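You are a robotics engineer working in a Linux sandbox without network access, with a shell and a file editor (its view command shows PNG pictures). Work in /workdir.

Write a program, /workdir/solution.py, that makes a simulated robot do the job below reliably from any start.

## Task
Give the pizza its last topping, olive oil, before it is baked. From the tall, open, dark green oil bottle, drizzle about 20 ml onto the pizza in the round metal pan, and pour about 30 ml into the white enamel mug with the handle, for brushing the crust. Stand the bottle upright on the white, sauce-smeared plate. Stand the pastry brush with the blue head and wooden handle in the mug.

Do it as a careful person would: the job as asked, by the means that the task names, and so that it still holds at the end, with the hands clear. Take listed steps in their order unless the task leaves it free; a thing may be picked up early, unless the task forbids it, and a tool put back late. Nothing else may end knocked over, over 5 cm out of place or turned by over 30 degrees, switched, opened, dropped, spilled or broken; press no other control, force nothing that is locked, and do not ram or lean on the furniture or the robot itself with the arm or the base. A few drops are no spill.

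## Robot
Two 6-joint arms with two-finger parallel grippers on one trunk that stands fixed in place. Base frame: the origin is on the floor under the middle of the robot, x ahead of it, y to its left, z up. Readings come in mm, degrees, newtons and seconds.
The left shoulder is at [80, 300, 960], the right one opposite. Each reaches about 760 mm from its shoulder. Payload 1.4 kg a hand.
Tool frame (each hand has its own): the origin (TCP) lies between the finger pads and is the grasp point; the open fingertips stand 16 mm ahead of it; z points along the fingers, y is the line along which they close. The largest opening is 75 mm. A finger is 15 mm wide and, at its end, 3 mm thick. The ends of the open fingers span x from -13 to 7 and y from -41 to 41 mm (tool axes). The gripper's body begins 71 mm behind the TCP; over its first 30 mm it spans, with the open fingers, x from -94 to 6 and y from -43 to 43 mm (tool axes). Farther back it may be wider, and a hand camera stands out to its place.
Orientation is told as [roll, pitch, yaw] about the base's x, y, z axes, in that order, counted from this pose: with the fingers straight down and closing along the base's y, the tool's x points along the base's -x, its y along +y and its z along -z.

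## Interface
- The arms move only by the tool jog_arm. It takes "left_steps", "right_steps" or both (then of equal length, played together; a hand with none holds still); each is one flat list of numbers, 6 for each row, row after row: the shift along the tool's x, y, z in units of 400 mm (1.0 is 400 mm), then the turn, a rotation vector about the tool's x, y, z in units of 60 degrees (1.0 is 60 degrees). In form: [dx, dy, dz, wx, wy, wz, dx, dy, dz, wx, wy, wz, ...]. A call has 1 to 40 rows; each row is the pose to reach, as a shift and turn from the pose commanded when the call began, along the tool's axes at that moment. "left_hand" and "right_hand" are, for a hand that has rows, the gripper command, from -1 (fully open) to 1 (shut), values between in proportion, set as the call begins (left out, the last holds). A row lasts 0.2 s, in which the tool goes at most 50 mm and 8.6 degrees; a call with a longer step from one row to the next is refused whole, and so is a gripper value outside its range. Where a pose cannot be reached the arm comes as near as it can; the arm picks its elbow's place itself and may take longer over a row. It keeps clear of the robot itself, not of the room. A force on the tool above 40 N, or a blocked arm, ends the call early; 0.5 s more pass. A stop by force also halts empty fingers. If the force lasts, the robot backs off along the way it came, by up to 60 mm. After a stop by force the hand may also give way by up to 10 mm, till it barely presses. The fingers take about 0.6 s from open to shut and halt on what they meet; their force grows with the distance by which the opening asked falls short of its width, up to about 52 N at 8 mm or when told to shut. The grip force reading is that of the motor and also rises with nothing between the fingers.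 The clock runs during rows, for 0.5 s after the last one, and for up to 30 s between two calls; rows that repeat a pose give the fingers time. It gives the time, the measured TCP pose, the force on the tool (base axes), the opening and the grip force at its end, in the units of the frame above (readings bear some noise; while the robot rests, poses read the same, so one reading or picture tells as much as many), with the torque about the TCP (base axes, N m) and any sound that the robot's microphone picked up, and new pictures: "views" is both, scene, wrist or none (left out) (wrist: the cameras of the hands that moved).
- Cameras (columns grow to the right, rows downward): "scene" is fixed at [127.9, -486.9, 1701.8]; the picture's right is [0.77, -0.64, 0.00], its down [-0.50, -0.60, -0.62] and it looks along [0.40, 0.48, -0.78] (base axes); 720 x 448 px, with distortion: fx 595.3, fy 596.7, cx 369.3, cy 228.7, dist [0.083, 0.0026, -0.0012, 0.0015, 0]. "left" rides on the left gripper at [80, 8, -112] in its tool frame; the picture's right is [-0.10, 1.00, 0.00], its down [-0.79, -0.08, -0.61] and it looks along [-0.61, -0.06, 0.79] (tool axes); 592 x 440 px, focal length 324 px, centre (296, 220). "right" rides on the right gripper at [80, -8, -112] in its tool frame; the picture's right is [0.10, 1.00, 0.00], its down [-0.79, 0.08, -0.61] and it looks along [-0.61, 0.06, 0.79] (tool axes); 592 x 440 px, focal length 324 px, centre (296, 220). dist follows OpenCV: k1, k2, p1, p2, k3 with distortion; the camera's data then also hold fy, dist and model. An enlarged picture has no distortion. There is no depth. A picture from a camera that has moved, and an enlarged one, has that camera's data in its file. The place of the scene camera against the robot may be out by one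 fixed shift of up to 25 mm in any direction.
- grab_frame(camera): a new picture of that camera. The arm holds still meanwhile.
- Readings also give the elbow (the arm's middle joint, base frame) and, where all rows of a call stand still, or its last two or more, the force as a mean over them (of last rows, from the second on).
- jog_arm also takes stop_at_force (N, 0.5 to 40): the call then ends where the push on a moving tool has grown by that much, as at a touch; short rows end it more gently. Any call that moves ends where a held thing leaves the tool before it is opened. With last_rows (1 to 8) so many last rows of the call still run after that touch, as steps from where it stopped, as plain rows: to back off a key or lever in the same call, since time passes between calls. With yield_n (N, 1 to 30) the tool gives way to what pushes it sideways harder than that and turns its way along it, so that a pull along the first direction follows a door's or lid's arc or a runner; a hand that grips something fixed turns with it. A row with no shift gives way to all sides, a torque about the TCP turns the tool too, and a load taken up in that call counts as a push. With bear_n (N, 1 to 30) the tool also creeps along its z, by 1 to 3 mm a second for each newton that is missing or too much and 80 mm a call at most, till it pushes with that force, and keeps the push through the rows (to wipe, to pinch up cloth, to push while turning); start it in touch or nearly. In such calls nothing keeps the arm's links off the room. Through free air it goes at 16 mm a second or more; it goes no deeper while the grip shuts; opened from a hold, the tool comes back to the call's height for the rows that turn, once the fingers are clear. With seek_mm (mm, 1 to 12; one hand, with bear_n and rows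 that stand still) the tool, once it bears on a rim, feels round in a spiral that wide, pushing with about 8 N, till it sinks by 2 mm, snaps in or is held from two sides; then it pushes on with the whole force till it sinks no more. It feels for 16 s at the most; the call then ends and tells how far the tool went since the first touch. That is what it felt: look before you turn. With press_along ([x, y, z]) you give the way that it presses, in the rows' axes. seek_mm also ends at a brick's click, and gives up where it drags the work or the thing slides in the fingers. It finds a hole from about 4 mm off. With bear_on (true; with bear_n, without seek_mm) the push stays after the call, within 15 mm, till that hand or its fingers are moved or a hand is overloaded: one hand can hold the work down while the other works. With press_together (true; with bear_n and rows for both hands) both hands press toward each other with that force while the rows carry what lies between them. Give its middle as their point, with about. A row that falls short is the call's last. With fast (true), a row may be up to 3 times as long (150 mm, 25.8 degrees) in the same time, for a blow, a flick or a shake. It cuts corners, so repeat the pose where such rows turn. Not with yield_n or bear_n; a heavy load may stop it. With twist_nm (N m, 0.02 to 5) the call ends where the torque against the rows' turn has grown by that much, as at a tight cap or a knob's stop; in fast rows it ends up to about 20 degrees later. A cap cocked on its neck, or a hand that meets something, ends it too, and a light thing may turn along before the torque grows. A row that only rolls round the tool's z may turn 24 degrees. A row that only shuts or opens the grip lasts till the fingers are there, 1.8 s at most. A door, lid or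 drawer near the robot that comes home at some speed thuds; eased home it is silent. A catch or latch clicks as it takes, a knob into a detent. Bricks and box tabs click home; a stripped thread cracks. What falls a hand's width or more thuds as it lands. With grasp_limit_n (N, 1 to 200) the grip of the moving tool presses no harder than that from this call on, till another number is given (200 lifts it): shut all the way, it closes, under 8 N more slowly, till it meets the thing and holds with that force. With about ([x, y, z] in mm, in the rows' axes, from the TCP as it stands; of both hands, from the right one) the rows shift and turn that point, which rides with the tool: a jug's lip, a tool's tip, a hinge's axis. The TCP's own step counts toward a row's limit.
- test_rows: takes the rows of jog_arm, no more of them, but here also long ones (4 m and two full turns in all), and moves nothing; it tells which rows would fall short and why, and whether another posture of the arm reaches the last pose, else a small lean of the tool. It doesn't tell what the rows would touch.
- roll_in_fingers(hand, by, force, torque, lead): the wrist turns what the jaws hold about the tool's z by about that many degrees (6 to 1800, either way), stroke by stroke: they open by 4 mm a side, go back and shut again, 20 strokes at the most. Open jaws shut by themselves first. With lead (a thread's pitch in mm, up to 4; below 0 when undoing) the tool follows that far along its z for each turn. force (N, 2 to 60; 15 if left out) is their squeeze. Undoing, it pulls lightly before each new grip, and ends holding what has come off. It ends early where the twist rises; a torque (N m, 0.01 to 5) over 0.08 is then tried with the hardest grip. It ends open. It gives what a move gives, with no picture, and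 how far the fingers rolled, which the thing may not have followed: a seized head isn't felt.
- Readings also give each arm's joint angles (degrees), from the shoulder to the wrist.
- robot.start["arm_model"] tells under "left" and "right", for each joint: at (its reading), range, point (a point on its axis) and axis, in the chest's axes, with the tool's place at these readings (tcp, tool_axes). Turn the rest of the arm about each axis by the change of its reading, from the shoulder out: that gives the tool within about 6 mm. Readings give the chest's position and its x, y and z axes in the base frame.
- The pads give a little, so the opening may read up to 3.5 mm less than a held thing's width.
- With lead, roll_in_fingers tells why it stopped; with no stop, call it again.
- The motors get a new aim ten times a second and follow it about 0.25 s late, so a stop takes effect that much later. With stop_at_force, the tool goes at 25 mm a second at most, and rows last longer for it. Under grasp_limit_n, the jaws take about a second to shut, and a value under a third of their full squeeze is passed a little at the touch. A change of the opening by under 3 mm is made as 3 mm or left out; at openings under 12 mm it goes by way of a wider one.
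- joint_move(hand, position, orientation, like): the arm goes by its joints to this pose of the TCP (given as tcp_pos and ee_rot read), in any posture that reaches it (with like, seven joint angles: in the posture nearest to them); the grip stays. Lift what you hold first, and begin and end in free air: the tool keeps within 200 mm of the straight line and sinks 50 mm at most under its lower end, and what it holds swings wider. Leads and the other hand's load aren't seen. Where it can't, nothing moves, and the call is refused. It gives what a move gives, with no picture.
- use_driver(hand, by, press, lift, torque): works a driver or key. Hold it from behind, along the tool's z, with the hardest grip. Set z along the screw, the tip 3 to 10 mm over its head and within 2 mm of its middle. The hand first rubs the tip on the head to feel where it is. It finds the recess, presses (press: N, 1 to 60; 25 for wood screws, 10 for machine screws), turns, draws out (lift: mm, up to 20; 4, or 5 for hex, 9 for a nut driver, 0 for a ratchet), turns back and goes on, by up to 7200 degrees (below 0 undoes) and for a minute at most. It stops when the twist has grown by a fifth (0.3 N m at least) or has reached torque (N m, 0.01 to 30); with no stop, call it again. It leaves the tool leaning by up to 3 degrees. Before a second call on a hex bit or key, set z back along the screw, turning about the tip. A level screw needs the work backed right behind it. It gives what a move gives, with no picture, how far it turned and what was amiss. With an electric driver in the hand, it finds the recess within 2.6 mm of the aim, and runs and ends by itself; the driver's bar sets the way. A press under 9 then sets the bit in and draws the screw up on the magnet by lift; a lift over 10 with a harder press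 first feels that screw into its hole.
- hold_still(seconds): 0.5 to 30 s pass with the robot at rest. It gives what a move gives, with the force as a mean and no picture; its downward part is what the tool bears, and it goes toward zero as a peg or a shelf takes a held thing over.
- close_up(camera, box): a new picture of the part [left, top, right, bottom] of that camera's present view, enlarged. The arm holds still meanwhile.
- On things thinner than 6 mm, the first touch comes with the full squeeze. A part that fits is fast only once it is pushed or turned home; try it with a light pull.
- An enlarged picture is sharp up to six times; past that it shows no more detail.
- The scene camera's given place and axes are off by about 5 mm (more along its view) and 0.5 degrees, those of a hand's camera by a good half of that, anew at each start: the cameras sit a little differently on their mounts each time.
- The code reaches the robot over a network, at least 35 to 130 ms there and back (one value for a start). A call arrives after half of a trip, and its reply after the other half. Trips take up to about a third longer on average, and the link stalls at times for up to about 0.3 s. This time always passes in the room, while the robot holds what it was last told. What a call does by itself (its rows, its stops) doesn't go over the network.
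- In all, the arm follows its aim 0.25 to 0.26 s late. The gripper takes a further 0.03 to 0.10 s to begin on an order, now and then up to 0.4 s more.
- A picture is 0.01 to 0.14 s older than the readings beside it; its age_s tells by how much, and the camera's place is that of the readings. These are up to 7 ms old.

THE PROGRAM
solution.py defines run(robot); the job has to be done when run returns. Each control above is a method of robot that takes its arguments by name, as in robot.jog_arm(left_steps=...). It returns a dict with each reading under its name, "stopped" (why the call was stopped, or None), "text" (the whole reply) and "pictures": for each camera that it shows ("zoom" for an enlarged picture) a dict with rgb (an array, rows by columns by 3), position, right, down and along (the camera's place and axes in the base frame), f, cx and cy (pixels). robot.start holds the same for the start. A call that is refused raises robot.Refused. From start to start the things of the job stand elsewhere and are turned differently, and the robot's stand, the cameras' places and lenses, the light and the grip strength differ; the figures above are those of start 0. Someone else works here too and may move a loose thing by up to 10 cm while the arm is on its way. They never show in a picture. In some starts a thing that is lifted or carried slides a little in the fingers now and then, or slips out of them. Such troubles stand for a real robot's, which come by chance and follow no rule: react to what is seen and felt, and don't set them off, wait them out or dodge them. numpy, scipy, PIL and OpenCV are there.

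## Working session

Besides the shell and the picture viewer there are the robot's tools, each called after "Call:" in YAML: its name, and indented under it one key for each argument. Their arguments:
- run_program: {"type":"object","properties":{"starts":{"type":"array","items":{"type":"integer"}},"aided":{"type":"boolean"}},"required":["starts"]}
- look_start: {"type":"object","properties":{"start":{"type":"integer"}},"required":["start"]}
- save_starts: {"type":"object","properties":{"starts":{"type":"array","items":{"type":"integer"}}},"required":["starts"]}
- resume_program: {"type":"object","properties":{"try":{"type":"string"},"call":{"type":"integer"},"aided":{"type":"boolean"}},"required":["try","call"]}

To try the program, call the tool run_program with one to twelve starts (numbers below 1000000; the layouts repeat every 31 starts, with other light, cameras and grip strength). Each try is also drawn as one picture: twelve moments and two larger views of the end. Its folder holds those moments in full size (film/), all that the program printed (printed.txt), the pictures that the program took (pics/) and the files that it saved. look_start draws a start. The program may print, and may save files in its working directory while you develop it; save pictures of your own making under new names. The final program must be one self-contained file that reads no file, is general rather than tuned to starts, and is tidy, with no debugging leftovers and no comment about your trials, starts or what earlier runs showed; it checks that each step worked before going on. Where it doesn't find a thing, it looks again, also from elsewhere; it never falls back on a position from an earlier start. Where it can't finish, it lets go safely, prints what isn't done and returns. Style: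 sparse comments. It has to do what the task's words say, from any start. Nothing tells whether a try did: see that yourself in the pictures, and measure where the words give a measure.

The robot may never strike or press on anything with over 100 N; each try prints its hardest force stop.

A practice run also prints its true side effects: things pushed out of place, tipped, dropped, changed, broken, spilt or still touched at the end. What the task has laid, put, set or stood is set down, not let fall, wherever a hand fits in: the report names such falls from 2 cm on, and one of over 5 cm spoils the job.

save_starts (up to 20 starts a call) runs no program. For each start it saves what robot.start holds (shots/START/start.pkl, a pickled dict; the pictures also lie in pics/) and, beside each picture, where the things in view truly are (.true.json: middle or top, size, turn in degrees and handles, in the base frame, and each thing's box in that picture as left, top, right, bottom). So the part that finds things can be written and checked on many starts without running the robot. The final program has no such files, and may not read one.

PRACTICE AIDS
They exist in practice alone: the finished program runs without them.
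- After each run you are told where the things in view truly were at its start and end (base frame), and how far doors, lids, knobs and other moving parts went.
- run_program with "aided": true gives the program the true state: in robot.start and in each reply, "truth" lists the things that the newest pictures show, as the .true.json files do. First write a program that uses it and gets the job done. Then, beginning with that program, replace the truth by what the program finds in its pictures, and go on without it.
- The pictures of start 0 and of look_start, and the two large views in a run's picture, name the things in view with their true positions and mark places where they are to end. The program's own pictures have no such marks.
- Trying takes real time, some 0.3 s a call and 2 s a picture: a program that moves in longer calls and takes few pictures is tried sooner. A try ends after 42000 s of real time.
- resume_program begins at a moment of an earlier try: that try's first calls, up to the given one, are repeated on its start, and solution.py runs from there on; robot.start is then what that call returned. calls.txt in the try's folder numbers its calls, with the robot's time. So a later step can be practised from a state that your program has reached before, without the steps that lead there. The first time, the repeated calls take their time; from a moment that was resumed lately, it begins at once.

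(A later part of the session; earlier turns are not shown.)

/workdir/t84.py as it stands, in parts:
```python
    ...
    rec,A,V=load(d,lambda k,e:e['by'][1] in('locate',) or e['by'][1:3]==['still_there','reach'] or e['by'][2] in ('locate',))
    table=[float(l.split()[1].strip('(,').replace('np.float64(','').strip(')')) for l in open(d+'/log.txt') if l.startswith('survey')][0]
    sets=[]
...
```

```bash
cd /workdir; ls runs/024_start81; grep -E "STROKE|^measure|Trouble|Not done|pan:|mug:" runs/024_start81/log.txt | sed "s/np.float64//g;s/array//g;s/np\.//g;s/[()',]//g;s/  */ /g" | cut -c1-150 | head -130; grep -n "Trouble\|Not done" runs/024_start81/printed.txt | cut -c1-170 | head -40; cat src/x8.py
```

```text
calls.txt
film
film.png
log.txt
pics
printed.txt
rec.pkl
solution.py
measure V 384.9 {pan: [] dtype=float64 mug: [] dtype=float64} bias 0.00 [ 7.7 0. 138. ] 153.8 n30 c70 cpu5.8
STROKE pan extra 2.98 late 0.83 after 0.99 skew 0 [ 16.4 7.2 159.9] [ -0.9 0.2 -12.1] 179.8
measure V 381.6 {pan: [3.3] mug: [] dtype=float64} bias 0.10 [ 8.5 0. 144.6] 196.5 n33 c81 cpu0.5
STROKE pan extra 3.12 late 0.99 after 1.34 skew 0 [-22.3 -12.8 160. ] [ -1.7 -0.2 -12.9] 219.8
measure V 377.2 {pan: [3.3 4.4] mug: [] dtype=float64} bias 0.14 [ 17.6 0. 161.5] 236.9 n36 c92 cpu0.5
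measure V 377.4 {pan: [3.3 4.4] mug: [] dtype=float64} bias -0.26 [ 2.9 0. 150.5] 373.1 n54 c153 cpu10.6
STROKE pan extra 2.57 late 1.17 after 0.99 skew 0 [-23.2 -17. 159.6] [ -1.7 -0.3 -13. ] 397.0
measure V 370.5 {pan: [3.3 4.4 6.9] mug: [] dtype=float64} bias -0.54 [ 9. 0. 159.7] 412.5 n57 c164 cpu0.8
measure V 370.2 {pan: [3.3 4.4 6.9] mug: [] dtype=float64} bias -0.94 [ 10.1 0. 141.5] 577.6 n72 c225 cpu3.8
STROKE pan extra 1.51 late 1.38 after 1.63 skew 0 [-46.6 -28.3 160.2] [ -1.9 0. -14.6] 604.5
measure V 370.2 {pan: [ 3.3 4.4 6.9 -0. ] mug: [] dtype=float64} bias -0.79 [ 23.4 0. 155.9] 620.0 n75 c236 cpu0.6
measure V 368.2 {pan: [ 3.3 4.4 6.9 -0. ] mug: [] dtype=float64} bias -1.19 [ 9.1 0. 136.6] 829.5 n95 c320 cpu4.1
STROKE pan extra 1.26 late 1.19 after 0.89 skew 0 [ 14.3 8.1 160.8] [ -1.6 -0.6 -17.8] 855.1
measure V 367.8 {pan: [ 3.3 4.4 6.9 -0. 0.4] mug: [] dtype=float64} bias -1.05 [ 9.1 0. 136.6] 870.6 n98 c331 cpu0.6
STROKE pan extra 1.38 late 1.04 after 0.59 skew 0 [ 16.7 10.8 159.6] [ -2. 0.1 -16.1] 892.1
measure V 367.5 {pan: [ 3.3 4.4 6.9 -0. 0.4 0.3] mug: [] dtype=float64} bias -0.92 [ 9.1 0. 136.6] 907.4 n101 c342 cpu0.6
STROKE pan extra 1.48 late 1.02 after 0.68 skew 0 [ 0.4 -1. 160.3] [ -1.8 0.2 -13.8] 929.0
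measure V 366.3 {pan: [ 3.3 4.4 6.9 -0. 0.4 0.3 1.2] mug: [] dtype=float64} bias -0.87 [ 9.3 0. 140.3] 944.3 n104 c353 cpu0.6
STROKE pan extra 1.45 late 1.08 after 1.24 skew 0 [-21.8 -12.5 159.9] [ -1.9 0.6 -13.5] 966.0
measure V 366.0 {pan: [ 3.3 4.4 6.9 -0. 0.4 0.3 1.2 0.3] mug: [] dtype=float64} bias -0.78 [ 14.7 0. 149.7] 981.5 n107 c364 cpu0.5
STROKE pan extra 1.54 late 0.77 after 0.78 skew 0 [-21. -12.4 159.9] [ -2.5 -0.2 -13.5] 1002.9
measure V 366.0 {pan: [ 3.3 4.4 6.9 -0. 0.4 0.3 1.2 0.3 -0.1] mug: [] dtype=float64} bias -0.69 [ 18.5 0. 155.8] 1018.2 n110 c375 cpu0.6
measure V 366.5 {pan: [ 3.3 4.4 6.9 -0. 0.4 0.3 1.2 0.3 -0.1] mug: [] dtype=float64} bias -1.09 [ 8.8 0. 138.1] 1145.7 n124 c428 cpu5.5
STROKE pan extra 1.23 late 0.88 after 1.00 skew 0 [-43.2 -26.9 160. ] [ -2. 0.2 -12.3] 1171.0
measure V 365.4 {pan: [ 3.3 4.4 6.9 -0. 0.4 0.3 1.2 0.3 -0.1 1.1] mug: [] dtype=float64} bias -1.06 [ 10.3 0. 144.5] 1187.6 n127 c439 cpu0.5
STROKE pan extra 1.26 late 1.33 after 0.71 skew 0 [ -0.2 0.6 159.8] [ -2.7 0.1 -18.9] 1210.5
measure V 365.2 {pan: [ 3.3 4.4 6.9 -0. 0.4 0.3 1.2 0.3 -0.1 1.1 0.2] mug: [] dtype=float64} bias -0.98 [ 11.5 0. 148.1] 1227.2 n130 c450 cpu0.5
STROKE pan extra 1.35 late 0.86 after 0.82 skew 0 [ 0.8 0.4 159.6] [ -2.8 0.2 -15.7] 1249.6
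measure V 365.1 {pan: [ 3.3 4.4 6.9 -0. 0.4 0.3 1.2 0.3 -0.1 1.1 0.2 0.1] mug: [] dtype=float64} bias -0.89 [ 11.5 0. 148.1] 1266.1 n133 c461 cpu0.5
STROKE pan extra 1.43 late 0.83 after 0.90 skew 0 [ -0.1 0. 160.6] [ -2.9 -0. -16.7] 1288.7
measure V 364.9 {pan: [ 3.3 4.4 6.9 -0. 0.4 0.3 1.2 0.3 -0.1 1.1 0.2 0.1 0.3] mug: [] dtype=float64} bias -0.80 [ 13.8 0. 153.1] 1305.2 n136 c472 cpu0
STROKE pan extra 1.52 late 0.74 after 0.75 skew 0 [-22. -12.2 159.7] [ -1.7 0.5 -13.1] 1328.4
measure V 364.8 {pan: [ 3.3 4.4 6.9 -0. 0.4 0.3 1.2 0.3 -0.1 1.1 0.2 0.1 0.3 0.1] mug: [] dtype=float64} bias -0.71 [ 13.8 0. 153.1] 1345.5 n139 c483 
STROKE pan extra 1.61 late 0.49 after 0.93 skew 0 [-20.7 -12.9 159.7] [ -2.1 0.1 -12.5] 1368.2
measure V 364.9 {pan: [ 3.3 4.4 6.9 -0. 0.4 0.3 1.2 0.3 -0.1 1.1 0.2 0.1 0.3 0.1 -0. ] mug: [] dtype=float64} bias -0.62 [ 20.5 0. 154.1] 1384.7 n142 
measure V 365.0 {pan: [ 3.3 4.4 6.9 -0. 0.4 0.3 1.2 0.3 -0.1 1.1 0.2 0.1 0.3 0.1 -0. ] mug: [] dtype=float64} bias -1.02 [ 5.2 0. 137.1] 1496.4 n154 c
STROKE pan extra 1.30 late 1.26 after 1.01 skew 0 [-44.9 -27.7 160.2] [ -2.2 0.2 -14. ] 1521.9
measure V 365.0 {pan: [ 3.3 4.4 6.9 -0. 0.4 0.3 1.2 0.3 -0.1 1.1 0.2 0.1 0.3 0.1 -0. 0. ] mug: [] dtype=float64} bias -0.93 [ 5.5 0. 144.5] 1538.4 n15
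STROKE pan extra 1.39 late 1.57 after 1.25 skew 0 [ 16.1 10.1 159.7] [ -2.6 -0.3 -22.7] 1561.2
measure V 365.0 {pan: [ 3.3 4.4 6.9 -0. 0.4 0.3 1.2 0.3 -0.1 1.1 0.2 0.1 0.3 0.1 -0. 0. -0. ] mug: [] dtype=float64} bias -0.84 [ 5.6 0. 159.7] 1578.2
measure V 366.3 {pan: [ 3.3 4.4 6.9 -0. 0.4 0.3 1.2 0.3 -0.1 1.1 0.2 0.1 0.3 0.1 -0. 0. -0. ] mug: [] dtype=float64} bias -1.24 [ 6.9 0. 137.7] 1694.5
STROKE pan extra 1.08 late 1.40 after 1.38 skew 0 [ 14.4 6.9 159.4] [ -3.1 0.6 -19.6] 1719.4
measure V 366.9 {pan: [ 3.3 4.4 6.9 -0. 0.4 0.3 1.2 0.3 -0.1 1.1 0.2 0.1 0.3 0.1 -0. 0. -0. -0.6] mug: [] dtype=float64} bias -1.14 [ 7.2 0. 144.8] 17
STROKE pan extra 1.18 late 0.87 after 0.74 skew 0 [ 18.1 8.4 159.9] [ -0.9 0.5 -16.1] 1758.5
measure V 366.7 {pan: [ 3.3 4.4 6.9 -0. 0.4 0.3 1.2 0.3 -0.1 1.1 0.2 0.1 0.3 0.1 -0. 0. -0. -0.6 0.2] mug: [] dtype=float64} bias -1.05 [ 7.6 0. 148.5
STROKE pan extra 1.27 late 0.79 after 0.64 skew 0 [-22.6 -12.7 159.9] [ -1.7 0.9 -13.2] 1797.0
measure V 366.5 {pan: [ 3.3 4.4 6.9 -0. 0.4 0.3 1.2 0.3 -0.1 1.1 0.2 0.1 0.3 0.1 -0. 0. -0. -0.6 0.2 0.2] mug: [] dtype=float64} bias -0.97 [ 7. 0. 15
measure V 366.7 {pan: [ 3.3 4.4 6.9 -0. 0.4 0.3 1.2 0.3 -0.1 1.1 0.2 0.1 0.3 0.1 -0. 0. -0. -0.6 0.2 0.2] mug: [] dtype=float64} bias -0.97 [ 18.2 0. 
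measure V 375.3 {pan: [ 3.3 4.4 6.9 -0. 0.4 0.3 1.2 0.3 -0.1 1.1 0.2 0.1 0.3 0.1 -0. 0. -0. -0.6 0.2 0.2] mug: [] dtype=float64} bias -1.37 [ 3.7 0. 1
measure V 369.8 {pan: [ 3.3 4.4 6.9 -0. 0.4 0.3 1.2 0.3 -0.1 1.1 0.2 0.1 0.3 0.1 -0. 0. -0. -0.6 0.2 0.2] mug: [] dtype=float64} bias -1.77 [ 1.2 0. 1
STROKE pan extra 0.55 late 0.95 after 1.12 skew 0 [-22.6 -14.3 160. ] [ -2.3 0.5 -13.1] 2266.5
measure V 369.8 {pan: [ 3.3 4.4 6.9 -0. 0.4 0.3 1.2 0.3 -0.1 1.1 0.2 0.1 0.3 0.1 -0. 0. -0. -0.6 0.2 0.2 0. ] mug: [] dtype=float64} bias -1.68 [ 4.6 
STROKE pan extra 0.64 late 0.88 after 1.10 skew 0 [-43.1 -25. 159.8] [ -1.8 -0.4 -11.1] 2304.9
measure V 369.8 {pan: [ 3.3 4.4 6.9 -0. 0.4 0.3 1.2 0.3 -0.1 1.1 0.2 0.1 0.3 0.1 -0. 0. -0. -0.6 0.2 0.2 0. 0. ] mug: [] dtype=float64} bias -1.59 [ 4
STROKE pan extra 0.74 late 1.16 after 0.81 skew 0 [ 0.6 0. 160.1] [ -1.6 1.9 -17.1] 2342.2
measure V 369.9 {pan: [ 3.3 4.4 6.9 -0. 0.4 0.3 1.2 0.3 -0.1 1.1 0.2 0.1 0.3 0.1 -0. 0. -0. -0.6 0.2 0.2 0. 0. -0.1] mug: [] dtype=float64} bias -1.49
STROKE pan extra 0.83 late 1.37 after 1.26 skew 0 [ -0.4 0.3 159.7] [ -2.2 0.2 -17.1] 2378.8
measure V 370.7 {pan: [ 3.3 4.4 6.9 -0. 0.4 0.3 1.2 0.3 -0.1 1.1 0.2 0.1 0.3 0.1 -0. 0. -0. -0.6 0.2 0.2 0. 0. -0.1 -0.8] mug: [] dtype=float64} bias 
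measure V 368.0 {pan: [ 3.3 4.4 6.9 -0. 0.4 0.3 1.2 0.3 -0.1 1.1 0.2 0.1 0.3 0.1 -0. 0. -0. -0.6 0.2 0.2 0. 0. -0.1 -0.8] mug: [] dtype=float64} bias 
STROKE pan extra 0.93 late 1.39 after 0.98 skew 0 [ -1.7 -0.7 160. ] [ -0.4 0.2 -14.6] 2564.1
measure V 370.3 {pan: [ 3.3 4.4 6.9 -0. 0.4 0.3 1.2 0.3 -0.1 1.1 0.2 0.1 0.3 0.1 -0. 0. -0. -0.6 0.2 0.2 0. 0. -0.1 -0.8 -2.3] mug: [] dtype=float64} 
measure V 366.6 {pan: [ 3.3 4.4 6.9 -0. 0.4 0.3 1.2 0.3 -0.1 1.1 0.2 0.1 0.3 0.1 -0. 0. -0. -0.6 0.2 0.2 0. 0. -0.1 -0.8 -2.3] mug: [] dtype=float64} 
STROKE pan extra 1.17 late 0.67 after 0.95 skew 0 [-19.9 -14.2 159.9] [ -1.6 1. -13.6] 2747.1
measure V 366.5 {pan: [ 3.3 4.4 6.9 -0. 0.4 0.3 1.2 0.3 -0.1 1.1 0.2 0.1 0.3 0.1 -0. 0. -0. -0.6 0.2 0.2 0. 0. -0.1 -0.8 -2.3 0.1] mug: [] dtype=float
STROKE pan extra 1.29 late 0.83 after 0.95 skew 0 [-21.3 -11.8 159.4] [ -1.5 0.3 -16.4] 2786.3
measure V 366.2 {pan: [ 3.3 4.4 6.9 -0. 0.4 0.3 1.2 0.3 -0.1 1.1 0.2 0.1 0.3 0.1 -0. 0. -0. -0.6 0.2 0.2 0. 0. -0.1 -0.8 -2.3 0.1 0.3] mug: [] dtype=f
measure V 365.4 {pan: [ 3.3 4.4 6.9 -0. 0.4 0.3 1.2 0.3 -0.1 1.1 0.2 0.1 0.3 0.1 -0. 0. -0. -0.6 0.2 0.2 0. 0. -0.1 -0.8 -2.3 0.1 0.3] mug: [] dtype=f
STROKE pan extra 0.99 late 1.34 after 1.80 skew 0 [-44.4 -27.2 159.5] [ -2. -0.3 -13.8] 2930.3
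measure V 364.9 {pan: [ 3.3 4.4 6.9 -0. 0.4 0.3 1.2 0.3 -0.1 1.1 0.2 0.1 0.3 0.1 -0. 0. -0. -0.6 0.2 0.2 0. 0. -0.1 -0.8 -2.3 0.1 0.3
measure V 367.9 {pan: [ 3.3 4.4 6.9 -0. 0.4 0.3 1.2 0.3 -0.1 1.1 0.2 0.1 0.3 0.1 -0. 0. -0. -0.6 0.2 0.2 0. 0. -0.1 -0.8 -2.3 0.1 0.3
STROKE pan extra 0.66 late 1.65 after 0.89 skew 0 [ 16.8 10.5 159.8] [ -1. -0.3 -18.7] 3071.6
measure V 367.8 {pan: [ 3.3 4.4 6.9 -0. 0.4 0.3 1.2 0.3 -0.1 1.1 0.2 0.1 0.3 0.1 -0. 0. -0. -0.6 0.2 0.2 0. 0. -0.1 -0.8 -2.3 0.1 0.3
measure V 365.7 {pan: [ 3.3 4.4 6.9 -0. 0.4 0.3 1.2 0.3 -0.1 1.1 0.2 0.1 0.3 0.1 -0. 0. -0. -0.6 0.2 0.2 0. 0. -0.1 -0.8 -2.3 0.1 0.3
STROKE pan extra 0.36 late 1.13 after 0.83 skew 0 [ 16.4 7.9 158.6] [ -1.3 1.3 -20.7] 3225.9
measure V 365.5 {pan: [ 3.3 4.4 6.9 -0. 0.4 0.3 1.2 0.3 -0.1 1.1 0.2 0.1 0.3 0.1 -0. 0. -0. -0.6 0.2 0.2 0. 0. -0.1 -0.8 -2.3 0.1 0.3
STROKE pan extra 0.44 late 1.12 after 0.83 skew 0 [ 16.5 9.9 161.1] [ -0.8 0.5 -19.7] 3263.7
measure V 365.3 {pan: [ 3.3 4.4 6.9 -0. 0.4 0.3 1.2 0.3 -0.1 1.1 0.2 0.1 0.3 0.1 -0. 0. -0. -0.6 0.2 0.2 0. 0. -0.1 -0.8 -2.3 0.1 0.3
STROKE pan extra 0.53 late 1.35 after 1.24 skew 0 [-21.8 -12.5 159.6] [ -1.8 -0.4 -19.8] 3303.0
measure V 365.5 {pan: [ 3.3 4.4 6.9 -0. 0.4 0.3 1.2 0.3 -0.1 1.1 0.2 0.1 0.3 0.1 -0. 0. -0. -0.6 0.2 0.2 0. 0. -0.1 -0.8 -2.3 0.1 0.3
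measure V 364.3 {pan: [ 3.3 4.4 6.9 -0. 0.4 0.3 1.2 0.3 -0.1 1.1 0.2 0.1 0.3 0.1 -0. 0. -0. -0.6 0.2 0.2 0. 0. -0.1 -0.8 -2.3 0.1 0.3
STROKE pan extra 0.63 late 0.93 after 1.00 skew 0 [-20.9 -14.5 159.6] [ -0.3 0.3 -15.5] 3499.9
measure V 364.3 {pan: [ 3.3 4.4 6.9 -0. 0.4 0.3 1.2 0.3 -0.1 1.1 0.2 0.1 0.3 0.1 -0. 0. -0. -0.6 0.2 0.2 0. 0. -0.1 -0.8 -2.3 0.1 0.3
STROKE pan extra 0.73 late 1.23 after 1.27 skew 0 [-43.7 -25.7 160.2] [ -1. -0.2 -14.9] 3538.7
measure V 364.1 {pan: [ 3.3 4.4 6.9 -0. 0.4 0.3 1.2 0.3 -0.1 1.1 0.2 0.1 0.3 0.1 -0. 0. -0. -0.6 0.2 0.2 0. 0. -0.1 -0.8 -2.3 0.1 0.3
STROKE pan extra 0.81 late 1.33 after 0.91 skew 0 [ -0.8 0.2 159.9] [ -1.1 0.2 -18.6] 3578.0
measure V 364.4 {pan: [ 3.3 4.4 6.9 -0. 0.4 0.3 1.2 0.3 -0.1 1.1 0.2 0.1 0.3 0.1 -0. 0. -0. -0.6 0.2 0.2 0. 0. -0.1 -0.8 -2.3 0.1 0.3
measure V 373.1 {pan: [ 3.3 4.4 6.9 -0. 0.4 0.3 1.2 0.3 -0.1 1.1 0.2 0.1 0.3 0.1 -0. 0. -0. -0.6 0.2 0.2 0. 0. -0.1 -0.8 -2.3 0.1 0.3
STROKE pan extra 0.52 late 0.94 after 1.12 skew 0 [ 17.6 9.4 159.5] [ -0.6 -0.5 -19.1] 3749.9
measure V 373.3 {pan: [ 3.3 4.4 6.9 -0. 0.4 0.3 1.2 0.3 -0.1 1.1 0.2 0.1 0.3 0.1 -0. 0. -0. -0.6 0.2 0.2 0. 0. -0.1 -0.8 -2.3 0.1 0.3
STROKE pan extra 0.65 late 1.18 after 0.92 skew 0 [ 17.3 10.6 160. ] [ -0.2 -0.6 -17.9] 3790.4
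measure V 372.8 {pan: [ 3.3 4.4 6.9 -0. 0.4 0.3 1.2 0.3 -0.1 1.1 0.2 0.1 0.3 0.1 -0. 0. -0. -0.6 0.2 0.2 0. 0. -0.1 -0.8 -2.3 0.1 0.3
STROKE pan extra 0.70 late 1.09 after 1.06 skew 0 [-21. -13.3 160.3] [ -1. -0.4 -15.6] 3831.0
measure V 372.0 {pan: [ 3.3 4.4 6.9 -0. 0.4 0.3 1.2 0.3 -0.1 1.1 0.2 0.1 0.3 0.1 -0. 0. -0. -0.6 0.2 0.2 0. 0. -0.1 -0.8 -2.3 0.1 0.3
STROKE pan extra 0.78 late 1.01 after 0.83 skew 0 [-20.9 -12.7 159.9] [ -1. -0.5 -15.9] 3870.6
measure V 371.9 {pan: [ 3.3 4.4 6.9 -0. 0.4 0.3 1.2 0.3 -0.1 1.1 0.2 0.1 0.3 0.1 -0. 0. -0. -0.6 0.2 0.2 0. 0. -0.1 -0.8 -2.3 0.1 0.3
STROKE pan extra 0.87 late 0.95 after 0.92 skew 0 [-43.9 -25.4 159.9] [ -1. 0.4 -13.4] 3910.0
measure V 371.8 {pan: [ 3.3 4.4 6.9 -0. 0.4 0.3 1.2 0.3 -0.1 1.1 0.2 0.1 0.3 0.1 -0. 0. -0. -0.6 0.2 0.2 0. 0. -0.1 -0.8 -2.3 0.1 0.3
STROKE pan extra 0.96 late 1.20 after 0.71 skew 0 [ 0.6 0.4 160.2] [ -1.3 -0. -17.5] 3950.0
measure V 372.2 {pan: [ 3.3 4.4 6.9 -0. 0.4 0.3 1.2 0.3 -0.1 1.1 0.2 0.1 0.3 0.1 -0. 0. -0. -0.6 0.2 0.2 0. 0. -0.1 -0.8 -2.3 0.1 0.3
STROKE pan extra 1.05 late 1.66 after 1.28 skew 0 [ 16. 9.4 159.7] [ -1.2 0.1 -18.4] 3989.6
measure V 372.2 {pan: [ 3.3 4.4 6.9 -0. 0.4 0.3 1.2 0.3 -0.1 1.1 0.2 0.1 0.3 0.1 -0. 0. -0. -0.6 0.2 0.2 0. 0. -0.1 -0.8 -2.3 0.1 0.3
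measure V 370.1 {pan: [ 3.3 4.4 6.9 -0. 0.4 0.3 1.2 0.3 -0.1 1.1 0.2 0.1 0.3 0.1 -0. 0. -0. -0.6 0.2 0.2 0. 0. -0.1 -0.8 -2.3 0.1 0.3
STROKE pan extra 0.75 late 0.89 after 0.78 skew 0 [ 12.9 6.8 160. ] [ -0.7 0.8 -15.1] 4228.8
measure V 370.2 {pan: [ 3.3 4.4 6.9 -0. 0.4 0.3 1.2 0.3 -0.1 1.1 0.2 0.1 0.3 0.1 -0. 0. -0. -0.6 0.2 0.2 0. 0. -0.1 -0.8 -2.3 0.1 0.3
STROKE pan extra 0.84 late 0.60 after 0.87 skew 0 [-20.8 -13.3 160.3] [ -1.7 0. -12.2] 4267.9
measure V 369.9 {pan: [ 3.3 4.4 6.9 -0. 0.4 0.3 1.2 0.3 -0.1 1.1 0.2 0.1 0.3 0.1 -0. 0. -0. -0.6 0.2 0.2 0. 0. -0.1 -0.8 -2.3 0.1 0.3
STROKE pan extra 0.92 late 1.24 after 1.35 skew 0 [-21.7 -11.8 159.5] [ -1.6 0.1 -12.6] 4306.8
measure V 370.0 {pan: [ 3.3 4.4 6.9 -0. 0.4 0.3 1.2 0.3 -0.1 1.1 0.2 0.1 0.3 0.1 -0. 0. -0. -0.6 0.2 0.2 0. 0. -0.1 -0.8 -2.3 0.1 0.3
measure V 367.6 {pan: [ 3.3 4.4 6.9 -0. 0.4 0.3 1.2 0.3 -0.1 1.1 0.2 0.1 0.3 0.1 -0. 0. -0. -0.6 0.2 0.2 0. 0. -0.1 -0.8 -2.3 0.1 0.3
STROKE pan extra 0.61 late 0.99 after 0.87 skew 0 [-43.8 -27.8 159.2] [ -2.2 0.1 -14. ] 4531.8
measure V 367.4 {pan: [ 3.3 4.4 6.9 -0. 0.4 0.3 1.2 0.3 -0.1 1.1 0.2 0.1 0.3 0.1 -0. 0. -0. -0.6 0.2 0.2 0. 0. -0.1 -0.8 -2.3 0.1 0.3
STROKE pan extra 0.70 late 1.28 after 1.31 skew 0 [ 16.4 11.2 160. ] [ -1.8 -0.1 -19.8] 4571.2
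measure V 367.6 {pan: [ 3.3 4.4 6.9 -0. 0.4 0.3 1.2 0.3 -0.1 1.1 0.2 0.1 0.3 0.1 -0. 0. -0. -0.6 0.2 0.2 0. 0. -0.1 -0.8 -2.3 0.1 0.3
STROKE pan extra 0.79 late 1.39 after 0.95 skew 0 [ 1.8 -0.8 160.2] [ -2.1 -0.5 -20.1] 4610.5
measure V 368.4 {pan: [ 3.3 4.4 6.9 -0. 0.4 0.3 1.2 0.3 -0.1 1.1 0.2 0.1 0.3 0.1 -0. 0. -0. -0.6 0.2 0.2 0. 0. -0.1 -0.8 -2.3 0.1 0.3
measure V 364.2 {pan: [ 3.3 4.4 6.9 -0. 0.4 0.3 1.2 0.3 -0.1 1.1 0.2 0.1 0.3 0.1 -0. 0. -0. -0.6 0.2 0.2 0. 0. -0.1 -0.8 -2.3 0.1 0.3
STROKE pan extra 0.50 late 1.10 after 0.97 skew 0 [ -3.4 -3.4 160. ] [ -0.7 0.4 -16.6] 4780.7
measure V 364.6 {pan: [ 3.3 4.4 6.9 -0. 0.4 0.3 1.2 0.3 -0.1 1.1 0.2 0.1 0.3 0.1 -0. 0. -0. -0.6 0.2 0.2 0. 0. -0.1 -0.8 -2.3 0.1 0.3
STROKE pan extra 0.63 late 1.19 after 1.12 skew 0 [-21.5 -13.1 159.9] [ -1.4 -0.5 -14.6] 4825.0
measure V 365.0 {pan: [ 3.3 4.4 6.9 -0. 0.4 0.3 1.2 0.3 -0.1 1.1 0.2 0.1 0.3 0.1 -0. 0. -0. -0.6 0.2 0.2 0. 0. -0.1 -0.8 -2.3 0.1 0.3
measure V 367.1 {pan: [ 3.3 4.4 6.9 -0. 0.4 0.3 1.2 0.3 -0.1 1.1 0.2 0.1 0.3 0.1 -0. 0. -0. -0.6 0.2 0.2 0. 0. -0.1 -0.8 -2.3 0.1 0.3
STROKE pan extra 0.37 late 1.57 after 1.69 skew 0 [-21.8 -14.4 159.2] [ -1.8 -0.8 -15.8] 5000.3
measure V 367.0 {pan: [ 3.3 4.4 6.9 -0. 0.4 0.3 1.2 0.3 -0.1 1.1 0.2 0.1 0.3 0.1 -0. 0. -0. -0.6 0.2 0.2 0. 0. -0.1 -0.8 -2.3 0.1 0.3
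STROKE pan extra 0.49 late 1.28 after 1.17 skew 0 [-44.1 -25.3 160.5] [ -2.2 -0.7 -12.7] 5039.7
measure V 367.0 {pan: [ 3.3 4.4 6.9 -0. 0.4 0.3 1.2 0.3 -0.1 1.1 0.2 0.1 0.3 0.1 -0. 0. -0. -0.6 0.2 0.2 0. 0. -0.1 -0.8 -2.3 0.1 0.3
measure V 368.9 {pan: [ 3.3 4.4 6.9 -0. 0.4 0.3 1.2 0.3 -0.1 1.1 0.2 0.1 0.3 0.1 -0. 0. -0. -0.6 0.2 0.2 0. 0. -0.1 -0.8 -2.3 0.1 0.3
STROKE pan extra 0.21 late 1.61 after 1.93 skew 0 [ 13.8 6.1 160.1] [ -1.3 -0.4 -17.5] 5185.1
measure V 368.6 {pan: [ 3.3 4.4 6.9 -0. 0.4 0.3 1.2 0.3 -0.1 1.1 0.2 0.1 0.3 0.1 -0. 0. -0. -0.6 0.2 0.2 0. 0. -0.1 -0.8 -2.3 0.1 0.3
measure V 368.2 {pan: [ 3.3 4.4 6.9 -0. 0.4 0.3 1.2 0.3 -0.1 1.1 0.2 0.1 0.3 0.1 -0. 0. -0. -0.6 0.2 0.2 0. 0. -0.1 -0.8 -2.3 0.1 0.3
STROKE pan extra -0.11 late 1.15 after 0.68 skew 0 [ 15.6 11. 159.9] [ -1.9 -0.4 -19.3] 5326.1
1:Trouble: the right arm was halted: stopped in row 10 (right hand): the held thing left the tool; the commanded pose is now the measured one
2:Trouble: found nothing under the bottle
3:Trouble: the left arm was halted: a pose is out of reach
4:Trouble: found nothing under the bottle
5:Trouble: found nothing under the bottle
6:Trouble: the right arm was halted: stopped in row 10 (right hand): the held thing left the tool; the commanded pose is now the measured one
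7:Trouble: the right arm was halted: stopped in row 11 (right hand): the held thing left the tool; the commanded pose is now the measured one
8:Trouble: the oil does not run
9:Trouble: the right arm was halted: stopped in row 8 (right hand): the held thing left the tool; the commanded pose is now the measured one
10:Trouble: the oil does not run
11:Trouble: the right arm was halted: stopped in row 14 (right hand): the force on the tool passed its limit at 40 N (the readings are from after the stop); the commanded
12:Trouble: the right arm was halted: stopped in row 5 (right hand): the force on the tool passed its limit at 40 N (the readings are from after the stop); the commanded 
13:Trouble: the right arm was halted: stopped in row 6 (right hand): the force on the tool passed its limit at 40 N (the readings are from after the stop); the commanded 
14:Trouble: the right arm was halted: stopped in row 4 (right hand): the force on the tool passed its limit at 40 N (the readings are from after the stop); the commanded 
15:Trouble: the right arm was halted: stopped in row 5 (right hand): the force on the tool passed its limit at 40 N (the readings are from after the stop); the commanded 
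16:Trouble: the right arm was halted: stopped in row 5 (right hand): the force on the tool passed its limit at 40 N (the readings are from after the stop); the commanded 
17:Trouble: the right arm was halted: stopped in row 4 (right hand): the force on the tool passed its limit at 40 N (the readings are from after the stop); the commanded 
18:Trouble: the right arm was halted: stopped in row 9 (right hand): the force on the tool passed its limit at 40 N (the readings are from after the stop); the commanded 
19:Trouble: the right arm was halted: stopped in row 5 (right hand): the force on the tool passed its limit at 40 N (the readings are from after the stop); the commanded 
20:Not done: drizzle oil onto the pizza; pour oil into the mug; stand the bottle on the plate; stand the brush in the mug


def traced(cls, name, show=lambda a, r: r):
    f = getattr(cls, name) if isinstance(cls, type) else globals()[name]
    def g(*a, **k):
        t = _time.process_time()
        try:
            r = f(*a, **k)
        except Failure as e:
            log(name, 'RAISED', e); raise
        log(name, show(a, r), 'n%d' % len(REC['views']), 'c%d' % len(REC['calls']), 'cpu%.1f' % (_time.process_time() - t)); return r
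    if isinstance(cls, type): setattr(cls, name, g)
    else: globals()[name] = g
pz = lambda T: None if T is None else np.r_[T[:3, 3], heading_of(T[:, 0])]
J = lambda: REC['arm']
def true(name):
    return [(t['centre'], t['yaw'], t['tilt']) for t in REC.get('truth') or () if name in t['name']]
traced(None, 'fit_bottle', lambda a, r: (pz(r[0]), round(r[1], 2)))
traced(None, 'find_brush', lambda a, r: (pz(r[0]), round(r[1], 2)))
traced(None, 'fit_held', lambda a, r: (note('gauge', B=a[2], labels=a[3], C=r[0]) or '', apply(inv(a[2]) @ r[0], GRIP_HEIGHT * UP) - GRIP_HEIGHT * UP, rotvec((inv(a[2]) @ r[0])[:3, :3]), round(r[1], 2)))
traced(None, 'fit_held_brush', lambda a, r: (note('brush', K=a[2], grip=a[3], F=r) or '', r is not None and (apply(r, BRUSH_TIP) - apply(a[2], BRUSH_TIP), rotvec((inv(a[2]) @ r)[:3, :3]), '%.2f %.2f' % (brush_score(a[0], a[1], a[2], 0), brush_score(a[0], a[1], r, 0))), pz(a[2]), true('brush')))
traced(None, 'brush_in_mug', lambda a, r: (r, '%.2f' % max(brush_score(a[0], a[1][2], mug_way(a[1], h, l)[-1], a[1][2] + 85) for h in range(0, 360, 5) for l in (30, 34, 38, 42))))
traced(None, 'oil_level')
traced(Bench, 'recognise', lambda a, r: (a[1], pz(r)))
traced(Bench, 'survey', lambda a, r: (a[0].table, {n: pz(T) for n, T in a[0].at.items()}))
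traced(Bench, 'watch', lambda a, r: (a[1].hand, r, a[1].aim))
traced(Carrier, 'pick', lambda a, r: (a[1].hand, a[2], r, a[1].gap))
traced(Carrier, 'shift', lambda a, r: (a[1], r))
traced(Carrier, 'set_down', lambda a, r: (a[0].load, pz(a[0].at[a[0].load]), true(a[0].load)))
traced(Job, 'check_hold', lambda a, r: (r, pz(a[0].holder.tool() @ a[0].inside), true('bottle')))
traced(Arm, 'sink', lambda a, r: (r, a[0].clock, a[0].tool()[:3, 3], a[0].miss()))
traced(Carrier, 'let_down'); traced(Carrier, 'put_back'); traced(Carrier, 'recover')
traced(Arm, 'settle', lambda a, r: (a[0].hand, a[0].clock, a[0].tool()[:3, 3], a[0].miss()))
traced(Arm, 'glide', lambda a, r: (a[0].hand, a[0].clock, a[0].tool()[:3, 3], a[0].miss()))
traced(Arm, 'open', lambda a, r: (a[0].hand, a[0].clock, a[0].gap, a[0].miss()))
traced(Arm, 'weigh', lambda a, r: a[0].weight)
traced(Job, 'measure', lambda a, r: ('V %.1f' % a[0].volume, {n: np.array(s) for n, s in a[0].strokes.items()}, 'bias %.2f' % a[0].bias, inv(a[0].inside)[:3, 3], a[0].holder.clock))
_play = Arm.play
def _spied(self, rows, ease=2, rest=0):
    if rest != 6:
        return _play(self, rows, ease, rest)
    import sys
    v = sys._getframe(1).f_locals; job = v['self']; tip = v['tip']
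    row = dict(name=v['name'], extra=v['extra'], late=v['late'], tilt=v['tilt'], volume=v['volume'], spin=tip.spin, spot=tip.spot, heading=tip.heading, off=self.aim - self.joints(), miss=self.miss(), q=self.aim,
               inside=job.inside, seen=job.seen, grip=job.steps[-1], roll=v['roll'][5], lip=apply(self.tool() @ job.inside, TALL * UP), foot=job.at[v['name']][:3, 3], truth=true('bottle'), bias=job.bias, hand=self.hand)
    if EXPERIMENT:
        first, last, roll, late = v['first'], v['last'], v['roll'], v['late']; row['pre'] = []; at = -9.0
        for to, n in ((late - 3.4, 5), (late - 2.3, 2)):
            _play(self, first + np.outer(np.linspace(at, to, n + 1)[1:], roll), 2, 1); at = to
            w = self.look(); e = job.other(self).look(apply(self.tool() @ job.inside, 255 * UP), 2.5)
            row['pre'].append(dict(own=w.n, eye=e.n, to=to, tool=self.tool(), tilt=v['tilt_of'](self.tool())))
        time = np.arange(0.2, 2.9, 0.2); turns = np.interp(time, [0.0, 0.6, 1.6, 2.4], [at, late, late, -9.0])
        _play(self, first + np.outer(turns, roll) + np.outer(time / time[-1], last - first), 2, 6)
    else:
        _play(self, rows, ease, rest)
    row['after'] = v['tilt_of'](self.pose_at(self.aim)) - v['tilt_of'](self.tool()); row['off_after'] = self.aim - self.joints()
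    note('stroke', **row); log('STROKE', row['name'], 'extra %.2f late %.2f after %.2f skew %.0f' % (row['extra'], row['late'], row['after'], 90 - abs(tip.spin)), tip.spot - row['foot'], row['miss'], self.clock)
Arm.play = _spied
_init = Job.__init__
def _caught(self, robot):
    REC['arm'] = self;  _init(self, robot)
Job.__init__ = _caught
_run = run
def run(robot):
    robot = Spy(robot)
    try:
        _run(robot)
    finally:
        dump(J().arms)
```

```bash
cd /workdir; L=runs/024_start81/log.txt; n=$(grep -n "40 N" $L | head -1 | cut -d: -f1); sed -n "$((n-42)),$((n+22))p" $L | sed "s/np.float64//g;s/array//g;s/np\.//g;s/[()',]//g;s/  */ /g" | cut -c1-175; echo; grep -E "^set_down|^check_hold|^put_back" $L | sed "s/np.float64//g;s/array//g;s/np\.//g;s/[()',]//g;s/  */ /g" | cut -c1-150 | head -40; grep -n "def landing" -A16 src/moves.py; grep -n "def plate_options" -A14 src/moves.py
```

```text
put_back None n697 c2633 cpu12.4
watch left True [ 5.2 22.7 73.1 63.5 41.1 -63.9] n697 c2635 cpu0.1
fit_bottle [ 544.2 -119.8 740.3 -70.9] 0.35 n699 c2638 cpu0.6
recognise bottle [ 544.2 -119.8 740.3 -70.9] n699 c2638 cpu0.6
glide right 7289.3 [ 486.5 -139.6 880.9] [-0.9 -0.5 -0.6] n699 c2639 cpu0.0
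settle right 7289.3 [ 486.5 -139.6 880.9] [-0.9 -0.5 -0.6] n699 c2639 cpu0.0
fit_bottle [ 545.1 -120.3 740.5 -70.9] 0.38 n701 c2641 cpu0.6
recognise bottle [ 545.1 -120.3 740.5 -70.9] n701 c2641 cpu0.6
glide right 7291.8 [ 516.9 -129.6 877.3] [-0.1 -0.5 -1.8] n701 c2642 cpu0.0
settle right 7292.8 [ 517. -130.4 876.1] [-0.3 0.3 -0.5] n701 c2643 cpu0.0
fit_bottle [ 544.3 -120.4 740. -61.6] 0.36 n703 c2645 cpu0.6
recognise bottle [ 544.3 -120.4 740. -61.6] n703 c2645 cpu0.6
glide right 7295.6 [ 544.9 -120.7 874.3] [-0.6 0.3 0.7] n703 c2646 cpu0.0
settle right 7295.6 [ 544.9 -120.7 874.3] [-0.6 0.3 0.7] n703 c2646 cpu0.0
open right 7297.8 61.9 [-0.4 -0.1 0.6] n703 c2647 cpu0.0
pick right bottle True 61.9 n703 c2647 cpu2.2
glide right 7302.2 [ 546.9 -120.2 981.6] [-2.1 -0.2 -6.9] n703 c2648 cpu0.0
weigh 8.737416968143338 n703 c2648 cpu0.0
fit_held [-0. -0.3 -2.5] [-0.4 1.4 -0.4] 0.4 n705 c2650 cpu3.5
check_hold None [ 548.8 -119.4 846.6 28.9] [[561.0 -120.0 983.0] -62.0 0] n705 c2650 cpu3.5
watch left True [ 27.8 -1.2 92. 42.5 77.6 -14.8] n705 c2651 cpu0.0
fit_held [-2.4 -1.5 -6.7] [ 0.1 1.3 -0.6] 0.5 n707 c2655 cpu2.9
oil_level 140.83178321191892 n707 c2655 cpu0.1
measure V 374.6 {pan: [ 3.3 4.4 6.9 -0. 0.4 0.3 1.2 0.3 -0.1 1.1 0.2 0.1 0.3 0.1 -0. 0. -0. -0.6 0.2 0.2 0. 0. -0.1 -0.8 -2.3 0.1 0.3
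 0.4 0. 0.2 0.2 -0.2 -0.1 0.2 -0.3 -0.2 0.5 0.8 0.1 0.1 -0.4 -0. -0.1 0.3 -0.1 0.2 -0.2 -0.8 -0.4 -0.4 0. 0. 0.4 0.2
 0.1 0.2 0.5 0. -0.1 -0.8 0.5 0.7 -1.1 0.8 -2.3 -0.5 0.5 -0.7 -0.4 -0. 0.3 0.3 0.2 0.2 -0.4 -0.3 1. -0.4 0.9 -0.2 -0.1
 -0.5] mug: [] dtype=float64} bias -1.41 [ 2.3 -0. 141.8] 7314.4 n707 c2655 cpu3.2
watch left True [ 4.7 20.1 71.4 53.1 66.8 -109.8] n707 c2656 cpu0.3
recognise pan [677.5 64.6 740.3 0. ] n708 c2658 cpu0.1
recognise pan [677.3 64.8 740.3 0. ] n709 c2660 cpu0.1
STROKE pan extra 1.06 late 1.36 after 0.87 skew 0 [ 17.4 9.1 159.8] [ -2.3 0.3 -17.4] 7340.7
watch left True [ 28.4 -1.4 91.8 40.7 80.8 -13.9] n709 c2663 cpu0.0
fit_held [ 0.6 -0.1 -6.8] [0.2 0.5 0.4] 0.9 n710 c2666 cpu0.6
oil_level 140.95819495784613 n710 c2666 cpu0.1
measure V 374.9 {pan: [ 3.3 4.4 6.9 -0. 0.4 0.3 1.2 0.3 -0.1 1.1 0.2 0.1 0.3 0.1 -0. 0. -0. -0.6 0.2 0.2 0. 0. -0.1 -0.8 -2.3 0.1 0.3
 0.4 0. 0.2 0.2 -0.2 -0.1 0.2 -0.3 -0.2 0.5 0.8 0.1 0.1 -0.4 -0. -0.1 0.3 -0.1 0.2 -0.2 -0.8 -0.4 -0.4 0. 0. 0.4 0.2
 0.1 0.2 0.5 0. -0.1 -0.8 0.5 0.7 -1.1 0.8 -2.3 -0.5 0.5 -0.7 -0.4 -0. 0.3 0.3 0.2 0.2 -0.4 -0.3 1. -0.4 0.9 -0.2 -0.1
 -0.5 -0.4] mug: [] dtype=float64} bias -1.24 [ 1.5 -0. 148.6] 7357.9 n710 c2666 cpu0.8
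watch left True [ 1.2 23.4 73. 42.8 56.5 -114.6] n710 c2667 cpu0.3
recognise pan [679.1 65.2 740.1 0. ] n711 c2669 cpu0.1
recognise pan [678.7 64.9 740.2 0. ] n712 c2671 cpu0.1
STROKE pan extra 1.24 late 1.66 after 1.05 skew 0 [ 15.8 10. 160.1] [ -2. 0. -19.1] 7381.4
recover RAISED the right arm was halted: stopped in row 14 right hand: the force on the tool passed its limit at 40 N the readings are from after the stop; the commanded pose 
recover RAISED the right arm was halted: stopped in row 5 right hand: the force on the tool passed its limit at 40 N the readings are from after the stop; the commanded pose i
recover RAISED the right arm was halted: stopped in row 6 right hand: the force on the tool passed its limit at 40 N the readings are from after the stop; the commanded pose i
recover RAISED the right arm was halted: stopped in row 4 right hand: the force on the tool passed its limit at 40 N the readings are from after the stop; the commanded pose i
recover RAISED the right arm was halted: stopped in row 5 right hand: the force on the tool passed its limit at 40 N the readings are from after the stop; the commanded pose i
recover RAISED the right arm was halted: stopped in row 5 right hand: the force on the tool passed its limit at 40 N the readings are from after the stop; the commanded pose i
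recover RAISED the right arm was halted: stopped in row 4 right hand: the force on the tool passed its limit at 40 N the readings are from after the stop; the commanded pose i
recover RAISED the right arm was halted: stopped in row 9 right hand: the force on the tool passed its limit at 40 N the readings are from after the stop; the commanded pose i
recover RAISED the right arm was halted: stopped in row 5 right hand: the force on the tool passed its limit at 40 N the readings are from after the stop; the commanded pose i

check_hold None [ 473.9 -184.1 843.7 -12. ] [[486.0 -186.0 983.0] -11.0 1] n26 c61 cpu2.6
set_down bottle [ 476.4 -184.7 742.3 -12.2] [[501.0 -184.0 884.0] -12.0 0] n38 c115 cpu0.1
put_back None n38 c115 cpu4.1
check_hold None [ 486.5 -184.3 843.4 -11. ] [[500.0 -184.0 983.0] -11.0 0] n46 c136 cpu2.5
set_down bottle [ 487.4 -182.5 741. -11.4] [[510.0 -182.0 884.0] -11.0 0] n62 c199 cpu0.1
put_back None n62 c199 cpu21.8
check_hold None [ 499.3 -182.5 847.6 -11.1] [[510.0 -183.0 986.0] -11.0 0] n70 c220 cpu3.8
set_down bottle [ 498.7 -182.4 743. -10.8] [[528.0 -183.0 884.0] -11.0 0] n77 c260 cpu0.1
put_back None n77 c260 cpu10.1
set_down bottle [ 536.5 -185.4 743.8 -11.9] [[539.0 -167.0 884.0] -12.0 0] n83 c285 cpu0.1
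check_hold None [ 529.2 -167.3 844.8 -11.9] [[539.0 -167.0 984.0] -12.0 0] n93 c315 cpu3.6
set_down bottle [ 529.5 -165.2 740.8 -11.7] [[554.0 -164.0 884.0] -10.0 0] n112 c397 cpu0.1
put_back None n112 c397 cpu6.2
check_hold None [ 545. -162.5 849.3 -9.7] [[555.0 -164.0 988.0] -10.0 1] n120 c419 cpu2.8
set_down bottle [ 542.4 -165. 742.5 -9.3] [[562.0 -164.0 884.0] -9.0 0] n144 c519 cpu0.1
put_back None n144 c519 cpu5.6
check_hold None [ 546.8 -164.5 845. -10.3] [[561.0 -165.0 984.0] -8.0 0] n152 c535 cpu2.8
set_down bottle [ 546.7 -162.3 741. -10.3] [[574.0 -162.0 884.0] -9.0 0] n162 c586 cpu0.1
put_back None n162 c586 cpu7.3
check_hold None [ 562.7 -163.5 845.8 -12.1] [[574.0 -163.0 984.0] -10.0 1] n170 c605 cpu2.9
set_down RAISED found nothing under the bottle
put_back RAISED found nothing under the bottle
set_down bottle [ 537. -157.9 741. -11.8] [[562.0 -159.0 884.0] -11.0 0] n183 c676 cpu0.1
check_hold None [ 554.9 -161. 846.6 -12.5] [[563.0 -159.0 983.0] -11.0 0] n195 c709 cpu3.0
set_down bottle [ 553.1 -158.2 741.5 -12.2] [[576.0 -157.0 884.0] -11.0 0] n199 c736 cpu0.1
put_back None n199 c736 cpu6.6
check_hold None [ 563.8 -157.4 845.5 -11. ] [[577.0 -157.0 977.0] -11.0 1] n207 c753 cpu2.9
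set_down bottle [ 564.9 -155.4 741.8 -11.1] [[583.0 -151.0 884.0] -5.0 0] n215 c791 cpu0.1
put_back None n215 c791 cpu7.4
check_hold None [ 571.5 -150.9 848.2 -5.5] [[584.0 -152.0 984.0] -5.0 0] n223 c807 cpu2.8
put_back RAISED the left arm was halted: a pose is out of reach
set_down bottle [ 570.2 -152.4 741. -5.5] [[593.0 -150.0 884.0] -4.0 0] n242 c888 cpu0.1
put_back None n242 c888 cpu3.9
check_hold None [ 586.8 -149.6 848.6 -1. ] [[594.0 -150.0 982.0] -1.0 1] n252 c914 cpu3.1
set_down RAISED found nothing under the bottle
put_back RAISED found nothing under the bottle
set_down bottle [ 560.6 -147.9 741.5 -1.5] [[587.0 -147.0 884.0] -3.0 0] n259 c963 cpu0.1
check_hold None [ 578.4 -148.6 846.1 -2.1] [[589.0 -149.0 986.0] -3.0 0] n269 c992 cpu2.7
set_down bottle [ 575.7 -146.6 739.8 -2.3] [[598.0 -143.0 884.0] 0.0 0] n281 c1045 cpu0.1
put_back None n281 c1045 cpu2.0
74:def landing(space, stand, inside, steps):
75-    """The rate and the tool poses for setting a held thing down at this pose, and for leaving back along the steps."""
76-    down = [stand @ shifted([-0.4 * height, 0.0, height]) @ inv(inside) for height in (100.0, 58.0, 0.0)]
77-    out = [stand @ step @ inv(inside @ steps[-1]) for step in steps]
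78-
79-    def rate(enough):
80-        with holding(space.arm, inside, NOTHING, 0.0):
81-            value = ease(space, out, enough)
82-        return min(value, ease(space, down[:2], enough), space.arm.solve(down[-1])[1] / 12.0) if value > 0.0 else value
83-
84-    return rate, (down, out)
85-
86-
87-def plate_options(space, plate, inside):
88-    """Ways to stand the held bottle on the plate."""
89-    outward = unit((plate - shoulder_of(space.arm.hand)) * [1, 1, 0])
90-    for short, turn, back in itertools.product(np.arange(0.0, 29.0, 4.0), range(-70, 71, 10), (100.0, 66.0)):
87:def plate_options(space, plate, inside):
88-    """Ways to stand the held bottle on the plate."""
89-    outward = unit((plate - shoulder_of(space.arm.hand)) * [1, 1, 0])
90-    for short, turn, back in itertools.product(np.arange(0.0, 29.0, 4.0), range(-70, 71, 10), (100.0, 66.0)):
91-        stand = standing([*(plate + PLATE_WELL * UP - short * outward), heading_of(outward) + turn])
92-        yield short / 40.0 + abs(turn) / 400.0 + (100.0 - back) / 200.0, *landing(space, stand, inside, way_in(inv(inside), back))
93-
94-
95-class Tipping:
96-    """Poses of a bottle that tips toward heading, with its lip over the spot at the tilt where oil starts."""
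97-
98-    def __init__(self, hand, spot, aside, sweep, heading, spin, onset):
99-        self.hand, self.spot, self.aside, self.sweep = hand, spot, aside, sweep
100-        self.heading, self.spin, self.onset = heading, spin, onset
101-
```

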